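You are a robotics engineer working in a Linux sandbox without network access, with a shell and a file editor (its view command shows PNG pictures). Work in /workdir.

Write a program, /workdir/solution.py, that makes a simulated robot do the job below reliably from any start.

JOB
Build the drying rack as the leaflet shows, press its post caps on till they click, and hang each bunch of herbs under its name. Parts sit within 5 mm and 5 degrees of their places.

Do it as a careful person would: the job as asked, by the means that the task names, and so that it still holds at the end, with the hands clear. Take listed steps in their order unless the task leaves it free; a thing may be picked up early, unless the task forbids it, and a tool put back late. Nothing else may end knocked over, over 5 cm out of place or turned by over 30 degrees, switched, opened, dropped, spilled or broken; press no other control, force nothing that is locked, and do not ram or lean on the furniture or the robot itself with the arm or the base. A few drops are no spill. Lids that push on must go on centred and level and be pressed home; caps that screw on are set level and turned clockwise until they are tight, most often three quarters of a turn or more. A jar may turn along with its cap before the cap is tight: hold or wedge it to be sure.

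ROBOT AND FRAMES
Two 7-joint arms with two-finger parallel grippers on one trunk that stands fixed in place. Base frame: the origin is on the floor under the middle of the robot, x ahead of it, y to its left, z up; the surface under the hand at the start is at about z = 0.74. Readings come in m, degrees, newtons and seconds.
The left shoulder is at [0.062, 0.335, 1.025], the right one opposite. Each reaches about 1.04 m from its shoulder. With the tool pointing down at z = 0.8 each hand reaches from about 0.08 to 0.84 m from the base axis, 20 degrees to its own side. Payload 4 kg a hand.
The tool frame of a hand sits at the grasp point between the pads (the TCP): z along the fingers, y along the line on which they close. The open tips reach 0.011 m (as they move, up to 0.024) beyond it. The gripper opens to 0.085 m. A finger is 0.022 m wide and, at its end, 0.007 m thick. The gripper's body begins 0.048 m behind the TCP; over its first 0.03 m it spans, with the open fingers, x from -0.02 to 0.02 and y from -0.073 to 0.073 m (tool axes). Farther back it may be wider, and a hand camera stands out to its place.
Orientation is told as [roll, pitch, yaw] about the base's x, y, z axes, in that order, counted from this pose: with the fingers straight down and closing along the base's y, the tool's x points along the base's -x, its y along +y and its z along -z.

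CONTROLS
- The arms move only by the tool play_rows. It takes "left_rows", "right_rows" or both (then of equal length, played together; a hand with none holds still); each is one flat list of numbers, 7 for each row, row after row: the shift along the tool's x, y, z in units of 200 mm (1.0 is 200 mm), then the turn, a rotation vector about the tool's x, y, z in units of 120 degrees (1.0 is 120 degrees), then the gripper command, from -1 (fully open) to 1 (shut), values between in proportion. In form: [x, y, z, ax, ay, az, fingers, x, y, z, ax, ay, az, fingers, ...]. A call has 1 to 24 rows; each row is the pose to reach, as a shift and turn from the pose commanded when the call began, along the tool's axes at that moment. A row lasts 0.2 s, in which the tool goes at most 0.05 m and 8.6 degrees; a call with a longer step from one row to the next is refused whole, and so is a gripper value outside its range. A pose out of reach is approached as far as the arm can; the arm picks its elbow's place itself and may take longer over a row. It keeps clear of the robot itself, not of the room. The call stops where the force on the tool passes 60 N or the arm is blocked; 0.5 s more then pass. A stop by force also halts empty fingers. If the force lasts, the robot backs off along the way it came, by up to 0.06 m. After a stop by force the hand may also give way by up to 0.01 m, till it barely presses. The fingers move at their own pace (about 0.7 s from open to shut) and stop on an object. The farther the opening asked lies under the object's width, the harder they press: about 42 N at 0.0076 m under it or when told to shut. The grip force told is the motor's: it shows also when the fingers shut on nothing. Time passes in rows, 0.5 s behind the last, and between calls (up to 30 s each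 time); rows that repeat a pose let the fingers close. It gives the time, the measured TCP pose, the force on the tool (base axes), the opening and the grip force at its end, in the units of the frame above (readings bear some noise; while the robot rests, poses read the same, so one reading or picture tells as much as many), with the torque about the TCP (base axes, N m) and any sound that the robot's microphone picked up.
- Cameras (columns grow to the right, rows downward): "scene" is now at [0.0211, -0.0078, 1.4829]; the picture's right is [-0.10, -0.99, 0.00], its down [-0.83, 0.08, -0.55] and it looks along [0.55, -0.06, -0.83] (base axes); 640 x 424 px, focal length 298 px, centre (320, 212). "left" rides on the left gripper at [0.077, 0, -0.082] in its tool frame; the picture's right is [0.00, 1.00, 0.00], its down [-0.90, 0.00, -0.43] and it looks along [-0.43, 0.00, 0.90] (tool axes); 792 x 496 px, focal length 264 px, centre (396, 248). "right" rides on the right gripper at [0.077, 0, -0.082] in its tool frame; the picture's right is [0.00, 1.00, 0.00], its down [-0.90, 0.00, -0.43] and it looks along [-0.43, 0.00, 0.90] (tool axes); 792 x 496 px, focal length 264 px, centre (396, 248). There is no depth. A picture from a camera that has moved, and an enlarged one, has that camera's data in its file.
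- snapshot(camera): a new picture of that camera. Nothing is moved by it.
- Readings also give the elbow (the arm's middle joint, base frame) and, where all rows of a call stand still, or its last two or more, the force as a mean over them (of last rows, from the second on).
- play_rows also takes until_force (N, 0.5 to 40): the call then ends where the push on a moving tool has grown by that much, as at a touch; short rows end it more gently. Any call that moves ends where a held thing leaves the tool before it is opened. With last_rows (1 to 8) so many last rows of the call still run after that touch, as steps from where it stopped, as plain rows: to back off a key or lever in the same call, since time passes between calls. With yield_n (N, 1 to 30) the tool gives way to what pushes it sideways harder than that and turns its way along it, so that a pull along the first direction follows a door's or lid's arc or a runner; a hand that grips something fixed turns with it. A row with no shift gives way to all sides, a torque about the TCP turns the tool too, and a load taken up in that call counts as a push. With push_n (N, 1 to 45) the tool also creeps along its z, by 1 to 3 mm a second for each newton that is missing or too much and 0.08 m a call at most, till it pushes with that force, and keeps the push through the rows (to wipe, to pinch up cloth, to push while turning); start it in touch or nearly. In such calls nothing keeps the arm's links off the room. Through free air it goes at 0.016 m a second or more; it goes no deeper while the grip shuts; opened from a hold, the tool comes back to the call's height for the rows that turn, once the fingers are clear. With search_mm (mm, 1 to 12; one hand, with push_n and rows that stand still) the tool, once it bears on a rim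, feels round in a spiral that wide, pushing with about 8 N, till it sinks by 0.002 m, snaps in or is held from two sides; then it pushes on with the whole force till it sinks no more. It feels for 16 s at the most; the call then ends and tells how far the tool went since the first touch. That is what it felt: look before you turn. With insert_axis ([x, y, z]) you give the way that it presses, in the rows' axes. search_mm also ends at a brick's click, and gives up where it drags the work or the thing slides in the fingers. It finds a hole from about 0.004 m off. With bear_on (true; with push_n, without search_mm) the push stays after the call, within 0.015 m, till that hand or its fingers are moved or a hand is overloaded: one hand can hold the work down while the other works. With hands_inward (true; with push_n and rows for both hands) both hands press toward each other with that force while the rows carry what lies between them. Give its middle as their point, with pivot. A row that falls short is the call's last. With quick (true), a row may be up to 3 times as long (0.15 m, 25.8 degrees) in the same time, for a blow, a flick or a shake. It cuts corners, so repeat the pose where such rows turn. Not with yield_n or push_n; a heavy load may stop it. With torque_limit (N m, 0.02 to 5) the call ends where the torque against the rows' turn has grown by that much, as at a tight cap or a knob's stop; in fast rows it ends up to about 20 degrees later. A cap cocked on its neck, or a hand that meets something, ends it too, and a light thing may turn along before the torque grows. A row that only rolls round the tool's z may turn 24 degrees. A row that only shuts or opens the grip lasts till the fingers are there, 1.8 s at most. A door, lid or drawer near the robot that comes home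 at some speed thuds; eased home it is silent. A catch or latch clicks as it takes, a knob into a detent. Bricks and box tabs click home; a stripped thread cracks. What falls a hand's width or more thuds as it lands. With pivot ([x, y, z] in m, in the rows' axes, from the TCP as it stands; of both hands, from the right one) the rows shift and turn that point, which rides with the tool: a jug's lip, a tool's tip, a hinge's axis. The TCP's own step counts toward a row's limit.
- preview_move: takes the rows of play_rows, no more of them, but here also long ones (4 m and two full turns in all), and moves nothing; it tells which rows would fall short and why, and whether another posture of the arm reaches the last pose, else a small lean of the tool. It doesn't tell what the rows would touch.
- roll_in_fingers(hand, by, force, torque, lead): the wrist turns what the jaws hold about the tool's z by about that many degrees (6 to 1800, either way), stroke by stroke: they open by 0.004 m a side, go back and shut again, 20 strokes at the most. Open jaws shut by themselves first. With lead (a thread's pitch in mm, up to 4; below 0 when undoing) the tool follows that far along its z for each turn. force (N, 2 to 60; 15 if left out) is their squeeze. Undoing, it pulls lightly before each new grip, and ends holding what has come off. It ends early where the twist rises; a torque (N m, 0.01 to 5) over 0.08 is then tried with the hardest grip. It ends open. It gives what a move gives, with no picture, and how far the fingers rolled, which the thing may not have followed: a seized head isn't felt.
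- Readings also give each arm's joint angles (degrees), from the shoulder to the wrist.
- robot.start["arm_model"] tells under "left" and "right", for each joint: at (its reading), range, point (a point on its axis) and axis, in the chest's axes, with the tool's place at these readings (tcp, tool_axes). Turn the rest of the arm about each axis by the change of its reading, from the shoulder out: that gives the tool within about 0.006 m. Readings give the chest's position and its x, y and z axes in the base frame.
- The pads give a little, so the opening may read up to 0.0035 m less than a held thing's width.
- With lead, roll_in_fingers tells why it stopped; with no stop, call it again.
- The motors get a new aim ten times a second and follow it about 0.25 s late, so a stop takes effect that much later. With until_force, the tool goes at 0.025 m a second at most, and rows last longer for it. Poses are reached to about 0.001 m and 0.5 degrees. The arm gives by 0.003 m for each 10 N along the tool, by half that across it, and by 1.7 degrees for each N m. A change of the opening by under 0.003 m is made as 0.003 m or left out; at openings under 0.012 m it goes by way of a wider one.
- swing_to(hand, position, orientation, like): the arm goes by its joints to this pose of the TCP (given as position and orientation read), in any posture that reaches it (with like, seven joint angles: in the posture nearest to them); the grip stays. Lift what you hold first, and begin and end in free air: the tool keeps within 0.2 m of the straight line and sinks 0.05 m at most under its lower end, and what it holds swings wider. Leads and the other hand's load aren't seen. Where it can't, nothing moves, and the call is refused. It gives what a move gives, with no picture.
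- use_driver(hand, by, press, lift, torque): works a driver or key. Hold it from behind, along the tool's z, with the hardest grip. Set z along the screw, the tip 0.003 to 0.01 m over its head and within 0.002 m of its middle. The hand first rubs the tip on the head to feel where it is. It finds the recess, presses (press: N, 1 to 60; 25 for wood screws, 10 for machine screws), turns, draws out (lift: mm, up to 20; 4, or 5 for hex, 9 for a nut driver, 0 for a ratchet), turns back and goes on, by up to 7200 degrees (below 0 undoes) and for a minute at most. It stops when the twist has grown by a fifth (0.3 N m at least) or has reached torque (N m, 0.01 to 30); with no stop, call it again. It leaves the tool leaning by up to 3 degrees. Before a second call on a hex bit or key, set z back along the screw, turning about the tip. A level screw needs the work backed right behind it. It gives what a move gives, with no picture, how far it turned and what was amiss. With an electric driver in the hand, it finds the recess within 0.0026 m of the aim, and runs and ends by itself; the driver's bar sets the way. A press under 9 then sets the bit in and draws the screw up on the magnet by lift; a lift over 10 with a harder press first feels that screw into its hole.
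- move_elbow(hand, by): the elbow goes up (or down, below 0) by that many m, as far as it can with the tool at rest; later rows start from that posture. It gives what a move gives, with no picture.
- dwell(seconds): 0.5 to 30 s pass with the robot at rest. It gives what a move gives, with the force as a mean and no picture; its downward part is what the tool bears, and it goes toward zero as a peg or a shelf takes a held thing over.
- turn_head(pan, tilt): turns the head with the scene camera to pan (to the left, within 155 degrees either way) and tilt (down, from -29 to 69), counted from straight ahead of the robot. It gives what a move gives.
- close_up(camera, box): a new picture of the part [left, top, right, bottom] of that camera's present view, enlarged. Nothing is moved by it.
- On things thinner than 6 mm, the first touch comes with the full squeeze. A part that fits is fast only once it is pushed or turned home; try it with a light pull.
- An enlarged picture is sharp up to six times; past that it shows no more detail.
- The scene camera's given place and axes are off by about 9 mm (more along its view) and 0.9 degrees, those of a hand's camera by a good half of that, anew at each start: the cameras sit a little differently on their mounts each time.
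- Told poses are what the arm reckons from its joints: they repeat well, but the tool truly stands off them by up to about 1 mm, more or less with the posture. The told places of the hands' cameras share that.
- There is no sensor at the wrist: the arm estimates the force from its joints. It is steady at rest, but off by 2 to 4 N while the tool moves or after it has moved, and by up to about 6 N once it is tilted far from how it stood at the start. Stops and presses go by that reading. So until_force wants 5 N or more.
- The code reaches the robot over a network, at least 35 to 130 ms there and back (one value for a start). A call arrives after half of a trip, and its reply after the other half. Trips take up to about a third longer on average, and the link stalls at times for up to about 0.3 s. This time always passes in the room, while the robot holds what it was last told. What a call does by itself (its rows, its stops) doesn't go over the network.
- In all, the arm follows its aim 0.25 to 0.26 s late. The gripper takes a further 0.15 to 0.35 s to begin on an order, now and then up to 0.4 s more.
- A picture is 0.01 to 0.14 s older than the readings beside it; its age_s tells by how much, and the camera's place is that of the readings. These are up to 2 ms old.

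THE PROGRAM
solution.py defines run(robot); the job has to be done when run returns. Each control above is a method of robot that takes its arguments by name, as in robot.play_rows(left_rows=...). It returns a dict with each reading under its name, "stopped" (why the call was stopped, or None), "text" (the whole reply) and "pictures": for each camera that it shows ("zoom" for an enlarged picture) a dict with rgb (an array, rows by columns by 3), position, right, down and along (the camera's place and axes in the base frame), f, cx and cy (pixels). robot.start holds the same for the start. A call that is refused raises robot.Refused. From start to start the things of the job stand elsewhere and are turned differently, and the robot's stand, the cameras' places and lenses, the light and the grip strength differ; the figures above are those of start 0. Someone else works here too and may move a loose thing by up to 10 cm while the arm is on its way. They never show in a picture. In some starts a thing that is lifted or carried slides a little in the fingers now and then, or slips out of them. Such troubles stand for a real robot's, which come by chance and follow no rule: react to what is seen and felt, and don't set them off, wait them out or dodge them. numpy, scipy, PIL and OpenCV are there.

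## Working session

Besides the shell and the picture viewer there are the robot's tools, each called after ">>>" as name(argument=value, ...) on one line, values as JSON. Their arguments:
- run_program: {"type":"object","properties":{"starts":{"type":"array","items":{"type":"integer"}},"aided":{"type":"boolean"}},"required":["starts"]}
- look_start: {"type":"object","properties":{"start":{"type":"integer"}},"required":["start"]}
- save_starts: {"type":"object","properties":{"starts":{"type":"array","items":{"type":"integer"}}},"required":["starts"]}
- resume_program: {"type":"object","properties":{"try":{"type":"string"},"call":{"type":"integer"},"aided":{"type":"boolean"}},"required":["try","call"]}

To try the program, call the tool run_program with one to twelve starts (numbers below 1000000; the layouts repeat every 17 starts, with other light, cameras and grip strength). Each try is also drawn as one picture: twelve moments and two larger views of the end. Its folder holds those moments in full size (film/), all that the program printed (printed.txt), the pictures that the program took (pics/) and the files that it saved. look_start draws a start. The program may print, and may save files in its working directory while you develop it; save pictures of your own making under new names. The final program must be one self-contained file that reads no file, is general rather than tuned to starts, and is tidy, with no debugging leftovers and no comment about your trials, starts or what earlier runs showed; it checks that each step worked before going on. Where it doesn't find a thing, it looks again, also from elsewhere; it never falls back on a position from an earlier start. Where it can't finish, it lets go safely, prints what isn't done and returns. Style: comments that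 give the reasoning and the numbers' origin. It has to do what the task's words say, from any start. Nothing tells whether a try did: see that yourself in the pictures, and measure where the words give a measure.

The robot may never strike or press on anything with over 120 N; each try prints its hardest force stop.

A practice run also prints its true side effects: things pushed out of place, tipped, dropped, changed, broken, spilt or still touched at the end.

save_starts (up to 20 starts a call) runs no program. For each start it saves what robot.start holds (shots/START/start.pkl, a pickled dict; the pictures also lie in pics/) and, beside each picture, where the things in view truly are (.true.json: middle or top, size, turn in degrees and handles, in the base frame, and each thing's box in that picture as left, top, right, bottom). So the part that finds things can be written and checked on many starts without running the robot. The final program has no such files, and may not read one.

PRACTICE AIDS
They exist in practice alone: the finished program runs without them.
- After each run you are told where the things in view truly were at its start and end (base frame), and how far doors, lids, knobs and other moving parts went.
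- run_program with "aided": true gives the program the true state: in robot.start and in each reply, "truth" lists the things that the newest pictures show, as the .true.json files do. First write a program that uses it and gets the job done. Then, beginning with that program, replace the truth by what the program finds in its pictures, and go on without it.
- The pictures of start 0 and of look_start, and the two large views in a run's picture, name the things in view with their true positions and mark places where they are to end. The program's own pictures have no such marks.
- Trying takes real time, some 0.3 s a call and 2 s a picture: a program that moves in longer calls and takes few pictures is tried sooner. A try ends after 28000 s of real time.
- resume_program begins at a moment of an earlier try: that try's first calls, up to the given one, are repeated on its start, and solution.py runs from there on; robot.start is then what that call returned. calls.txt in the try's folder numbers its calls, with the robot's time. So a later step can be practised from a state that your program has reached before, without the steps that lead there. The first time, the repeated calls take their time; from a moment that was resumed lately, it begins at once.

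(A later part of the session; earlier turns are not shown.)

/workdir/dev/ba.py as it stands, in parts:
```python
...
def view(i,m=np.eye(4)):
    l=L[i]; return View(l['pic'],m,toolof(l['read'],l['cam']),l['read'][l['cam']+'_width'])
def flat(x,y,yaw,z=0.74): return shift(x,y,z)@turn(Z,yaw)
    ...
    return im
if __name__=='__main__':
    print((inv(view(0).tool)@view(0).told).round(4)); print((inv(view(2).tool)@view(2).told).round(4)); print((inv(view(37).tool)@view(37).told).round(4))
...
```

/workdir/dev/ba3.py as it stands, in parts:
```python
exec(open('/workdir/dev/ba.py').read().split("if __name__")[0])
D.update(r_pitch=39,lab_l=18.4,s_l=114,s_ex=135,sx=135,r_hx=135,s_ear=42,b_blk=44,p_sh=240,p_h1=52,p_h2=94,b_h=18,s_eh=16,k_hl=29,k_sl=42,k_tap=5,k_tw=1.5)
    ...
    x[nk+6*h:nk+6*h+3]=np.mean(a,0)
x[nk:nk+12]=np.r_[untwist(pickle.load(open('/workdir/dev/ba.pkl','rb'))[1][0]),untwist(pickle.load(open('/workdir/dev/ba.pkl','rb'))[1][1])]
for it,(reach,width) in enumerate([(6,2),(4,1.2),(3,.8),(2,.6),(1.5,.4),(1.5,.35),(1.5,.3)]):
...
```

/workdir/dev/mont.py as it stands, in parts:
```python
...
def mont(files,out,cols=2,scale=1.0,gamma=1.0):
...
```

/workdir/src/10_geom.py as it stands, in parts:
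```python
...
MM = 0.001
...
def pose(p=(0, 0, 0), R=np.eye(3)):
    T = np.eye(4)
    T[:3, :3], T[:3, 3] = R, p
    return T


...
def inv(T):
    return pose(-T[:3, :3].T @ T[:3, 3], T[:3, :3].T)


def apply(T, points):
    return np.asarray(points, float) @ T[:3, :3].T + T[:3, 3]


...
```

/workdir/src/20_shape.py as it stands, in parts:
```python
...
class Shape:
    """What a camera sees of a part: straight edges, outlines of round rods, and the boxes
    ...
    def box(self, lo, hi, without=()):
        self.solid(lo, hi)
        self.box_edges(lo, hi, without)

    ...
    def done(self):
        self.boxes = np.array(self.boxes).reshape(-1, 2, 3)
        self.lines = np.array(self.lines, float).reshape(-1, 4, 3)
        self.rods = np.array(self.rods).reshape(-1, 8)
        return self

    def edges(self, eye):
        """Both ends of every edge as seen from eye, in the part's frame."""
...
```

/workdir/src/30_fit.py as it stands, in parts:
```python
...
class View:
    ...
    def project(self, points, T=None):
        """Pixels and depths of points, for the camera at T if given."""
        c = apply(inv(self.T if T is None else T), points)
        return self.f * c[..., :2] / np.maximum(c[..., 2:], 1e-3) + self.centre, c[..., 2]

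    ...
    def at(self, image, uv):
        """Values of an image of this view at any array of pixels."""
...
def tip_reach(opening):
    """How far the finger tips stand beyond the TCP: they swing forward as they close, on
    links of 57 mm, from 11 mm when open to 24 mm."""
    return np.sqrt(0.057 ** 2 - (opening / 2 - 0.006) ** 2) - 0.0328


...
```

View /workdir/pics/m.png

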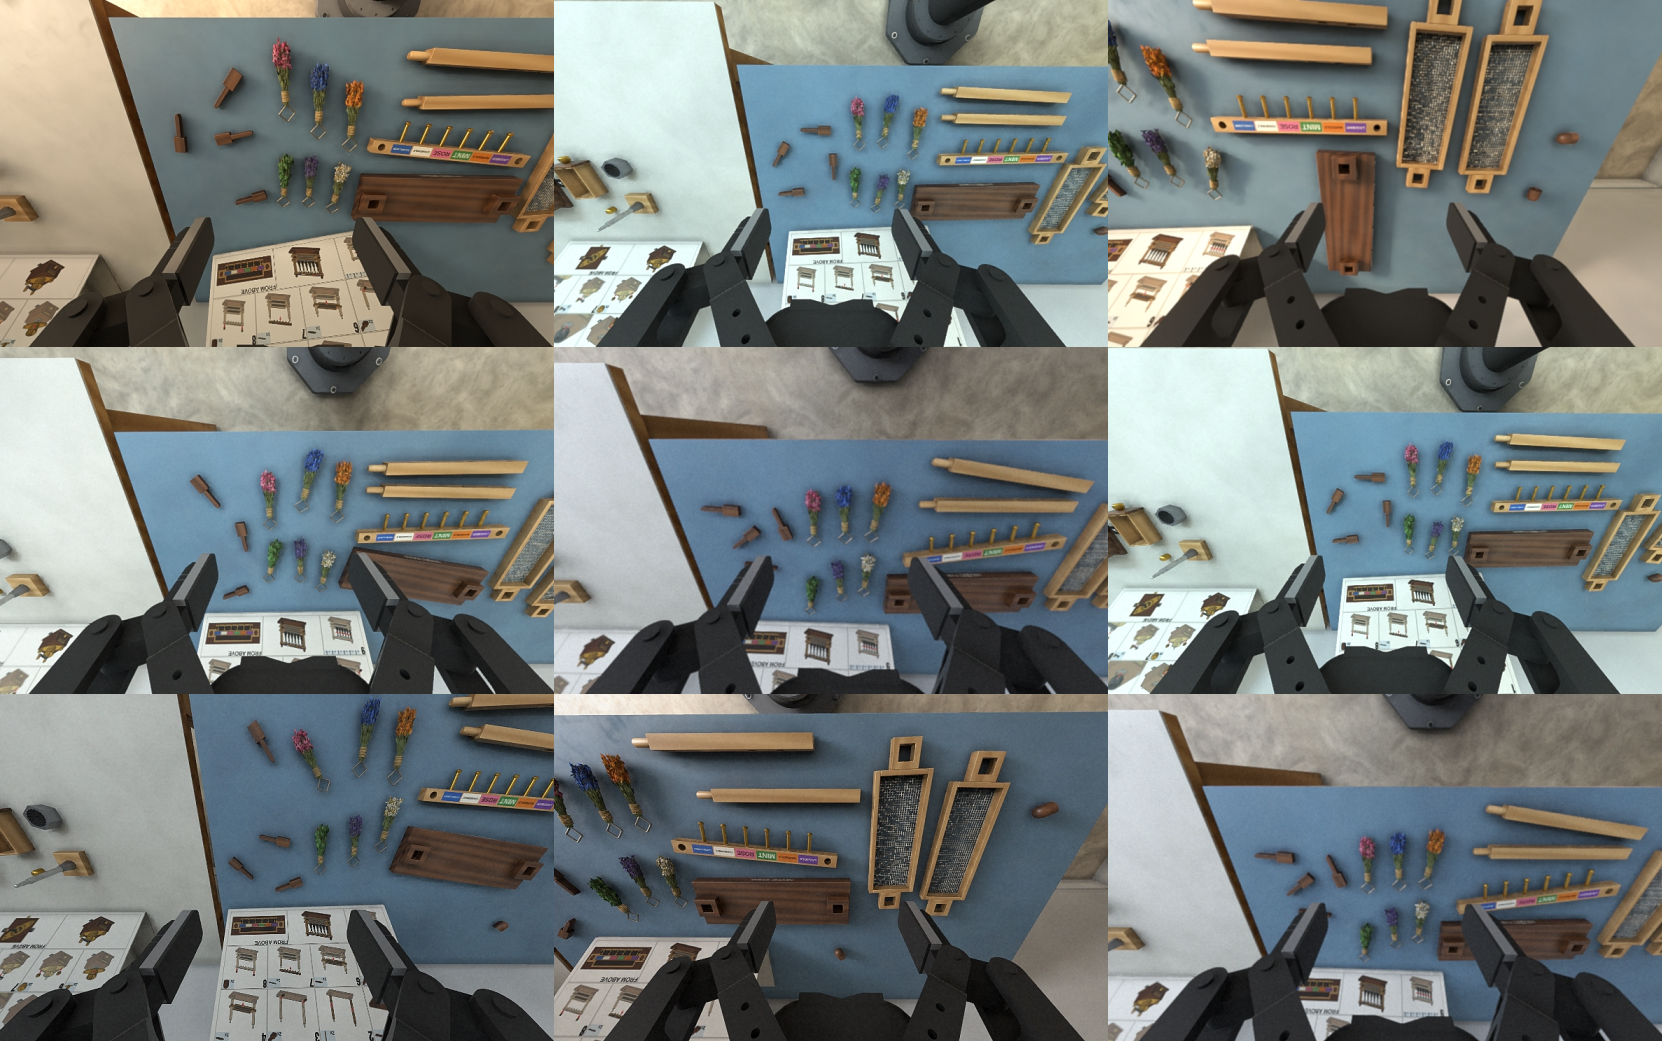

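```bash
cd /workdir; python3 - <<'EOF'
import pickle
exec(open('src/10_geom.py').read())
R0=np.diag([-1.,1,-1])
def toolof(r,h): return pose(r[h+'_position'],Rotation.from_euler('xyz',r[h+'_orientation'],degrees=True).as_matrix()@R0)
np.set_printoptions(suppress=True,precision=3,linewidth=150)
out=[]
for i in range(37):
    s=pickle.load(open(f'shots/{i}/start.pkl','rb'))
    for c in ('left','right'):
        p=s['pictures'][c]; T=inv(toolof(s,c))@pose(p['position'],np.array([p['right'],p['down'],p['along']]).T)
        out.append(np.r_[T[:3,3],T[:3,2],T[:3,0],p['f'],p['rgb'].shape[:2]])
    if i<8: print(i,out[-2],s['pictures']['scene']['position'],s['pictures']['scene']['rgb'].shape)
out=np.array(out); print(out.min(0)); print(out.max(0))
import json
for i in (2,19,36):
    print([ (t['name'][:6],t['centre'],t['yaw']) for t in json.load(open(f'shots/{i}/pics/000_scene.true.json'))['things']][:4])
EOF
```

```text
0 [  0.077  -0.     -0.081  -0.428  -0.      0.904   0.002   1.      0.001 263.5   496.    792.   ] [ 0.021 -0.008  1.483] (424, 640, 3)
1 [  0.076  -0.     -0.081  -0.431   0.      0.902   0.      1.     -0.    263.5   496.    792.   ] [ 0.021 -0.003  1.482] (424, 640, 3)
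2 [  0.077   0.     -0.081  -0.431  -0.001   0.902  -0.001   1.      0.001 263.5   496.    792.   ] [ 0.025 -0.     1.487] (424, 640, 3)
3 [  0.077   0.     -0.081  -0.429   0.001   0.903   0.001   1.     -0.001 263.5   496.    792.   ] [ 0.023 -0.006  1.485] (424, 640, 3)
4 [  0.078  -0.001  -0.08   -0.431   0.001   0.902   0.001   1.     -0.001 263.5   496.    792.   ] [ 0.022 -0.009  1.484] (424, 640, 3)
5 [  0.076   0.     -0.081  -0.43   -0.      0.903   0.001   1.      0.001 263.5   496.    792.   ] [0.026 0.012 1.49 ] (424, 640, 3)
6 [  0.077  -0.001  -0.081  -0.432  -0.      0.902  -0.001   1.      0.    263.5   496.    792.   ] [ 0.023 -0.005  1.485] (424, 640, 3)
7 [  0.076  -0.001  -0.081  -0.432   0.002   0.902   0.002   1.     -0.001 263.5   496.    792.   ] [ 0.027 -0.     1.489] (424, 640, 3)
[  0.075  -0.001  -0.082  -0.433  -0.002   0.901  -0.002   1.     -0.002 263.5   496.    792.   ]
[  0.078   0.001  -0.079  -0.428   0.002   0.904   0.002   1.      0.002 263.5   496.    792.   ]
[('rack b', [0.672, 0.048, 0.757], -90.0), ('rack p', [0.382, 0.009, 0.75], 90.0), ('drying', [0.532, 0.289, 0.748], 2.0), ('wooden', [0.752, -0.463, 0.746], 46.0)]
[('rack b', [0.672, 0.048, 0.757], -90.0), ('rack p', [0.382, 0.009, 0.75], 90.0), ('drying', [0.532, 0.289, 0.748], 2.0), ('wooden', [0.752, -0.463, 0.746], 46.0)]
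[('rack b', [0.672, 0.048, 0.757], -90.0), ('rack p', [0.382, 0.009, 0.75], 90.0), ('drying', [0.532, 0.289, 0.748], 2.0), ('wooden', [0.752, -0.463, 0.746], 46.0)]
```

```bash
cd /workdir; cat > dev/ortho.py <<'EOF'
exec(open('/workdir/dev/ba.py').read().split("if __name__")[0])
d,m,Ts,cams=pickle.load(open('/workdir/dev/ba.pkl','rb'))
def ortho(v,T,xr,yr,res=0.2,grid=10):
    xs=np.arange(xr[0],xr[1],res); ys=np.arange(yr[0],yr[1],res); G=np.dstack(np.meshgrid(xs,ys)+(0*np.add.outer(ys,xs),))*MM
    im=v.at(v.rgb,v.project(apply(T,G))[0])[:,:,::-1].copy(); im=(255*(im/255.)**0.7).astype(np.uint8)
    for x in range(-200,200,grid):
        if xr[0]<=x<xr[1]: c=int((x-xr[0])/res); im[::4,c]=(0,255,255); cv2.putText(im,str(x),(c+2,12),0,0.4,(255,255,255))
        if yr[0]<=x<yr[1]: c=int((x-yr[0])/res); im[c,::4]=(0,255,255); cv2.putText(im,str(x),(2,c-2),0,0.4,(255,255,255))
    return im
if __name__=='__main__':
    ims=[]
    ims.append(ortho(view(30,m[1]),flat(.473,-.336,1,.752),(-70,70),(-25,25)))
    ims.append(ortho(view(32,m[1]),flat(.492,-.395,5,.752),(-70,70),(-25,25)))
    ims.append(ortho(view(30,m[1]),flat(.444,-.268,5,.752),(-70,70),(-25,25)))
    ims.append(ortho(view(32,m[1]),flat(.473,-.336,1,.752),(-70,70),(-25,25)))
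    ims.append(ortho(view(21,m[0]),flat(.49,.44,90,.751),(-70,70),(-25,25)))
    ims.append(ortho(view(23,m[0]),flat(.49,.44,90,.751),(-70,70),(-25,25)))
    mont(ims,'/workdir/pics/m.png',2,1)
EOF
python3 dev/ortho.py
```

```text
(no output)
```

View /workdir/pics/m.png

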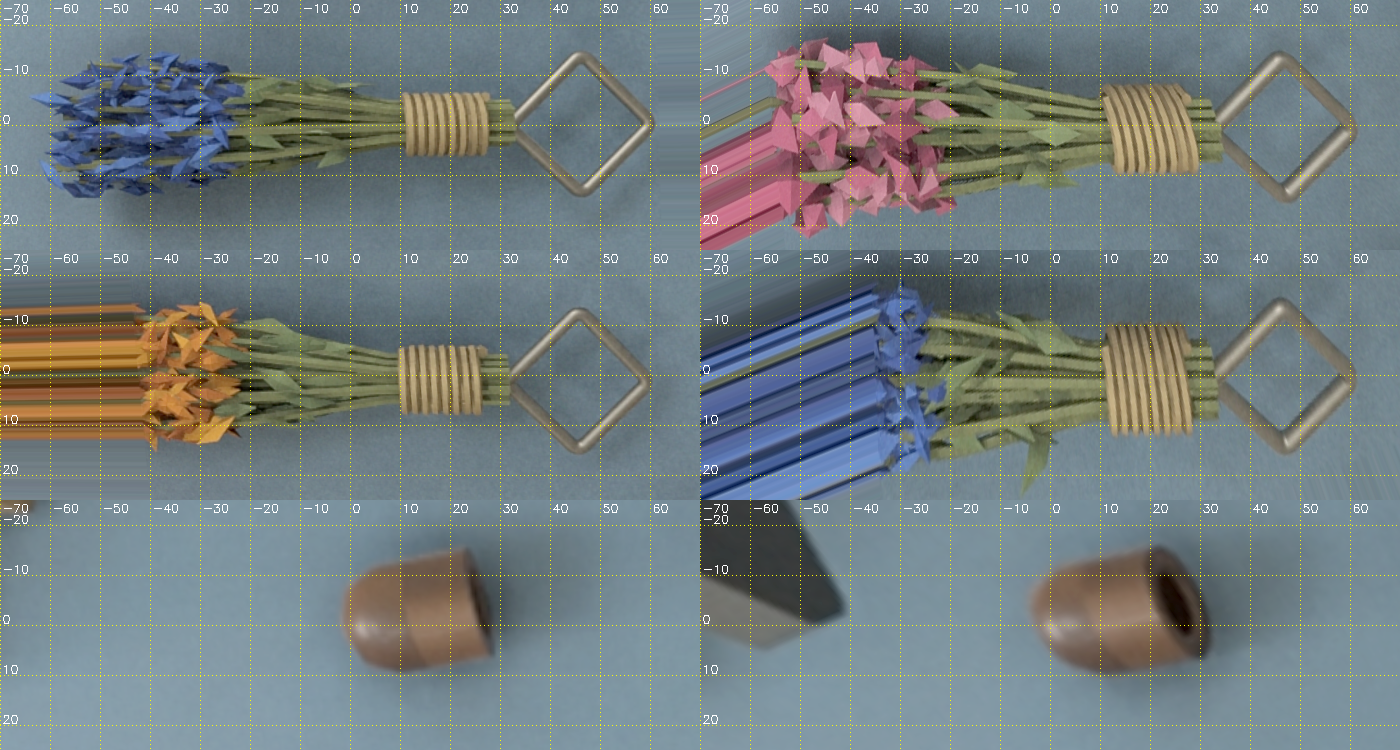

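```bash
cd /workdir; cat > dev/pad.py <<'EOF'
exec(open('/workdir/dev/ba.py').read().split("if __name__")[0])
d,m,Ts,cams=pickle.load(open('/workdir/dev/ba.pkl','rb'))
ims=[]
for i,h in ((21,0),(29,1),(39,1)):
    v=view(i,m[h]); y=v.opening/2/MM; z=tip_reach(v.opening)/MM; print(y,z)
    s=Shape()
    for k in(-1,1): s.box((-11,k*y,z-37.5),(11,k*(y+7),z))
    s.done(); a,b=s.edges(apply(inv(v.tool),v.eye))
    im=cv2.resize((255*(v.rgb[:,:,::-1]/255.)**0.6).astype(np.uint8),None,fx=4,fy=4,interpolation=cv2.INTER_CUBIC)
    for p,q in zip(a,b):
        for t in np.linspace(0,1,12):
            uv=(v.project(apply(v.tool,p+t*(q-p)))[0]+.5)*4; cv2.circle(im,tuple(uv.astype(int)),1,(0,255,255),-1)
    ims.append(im[280*4:430*4,200*4:600*4])
mont(ims,'/workdir/pics/m.png',1,1)
EOF
python3 dev/pad.py
```

```text
42.55 10.938970038170764
42.55 10.938970038170764
10.749999999999998 24.001738529731643
```

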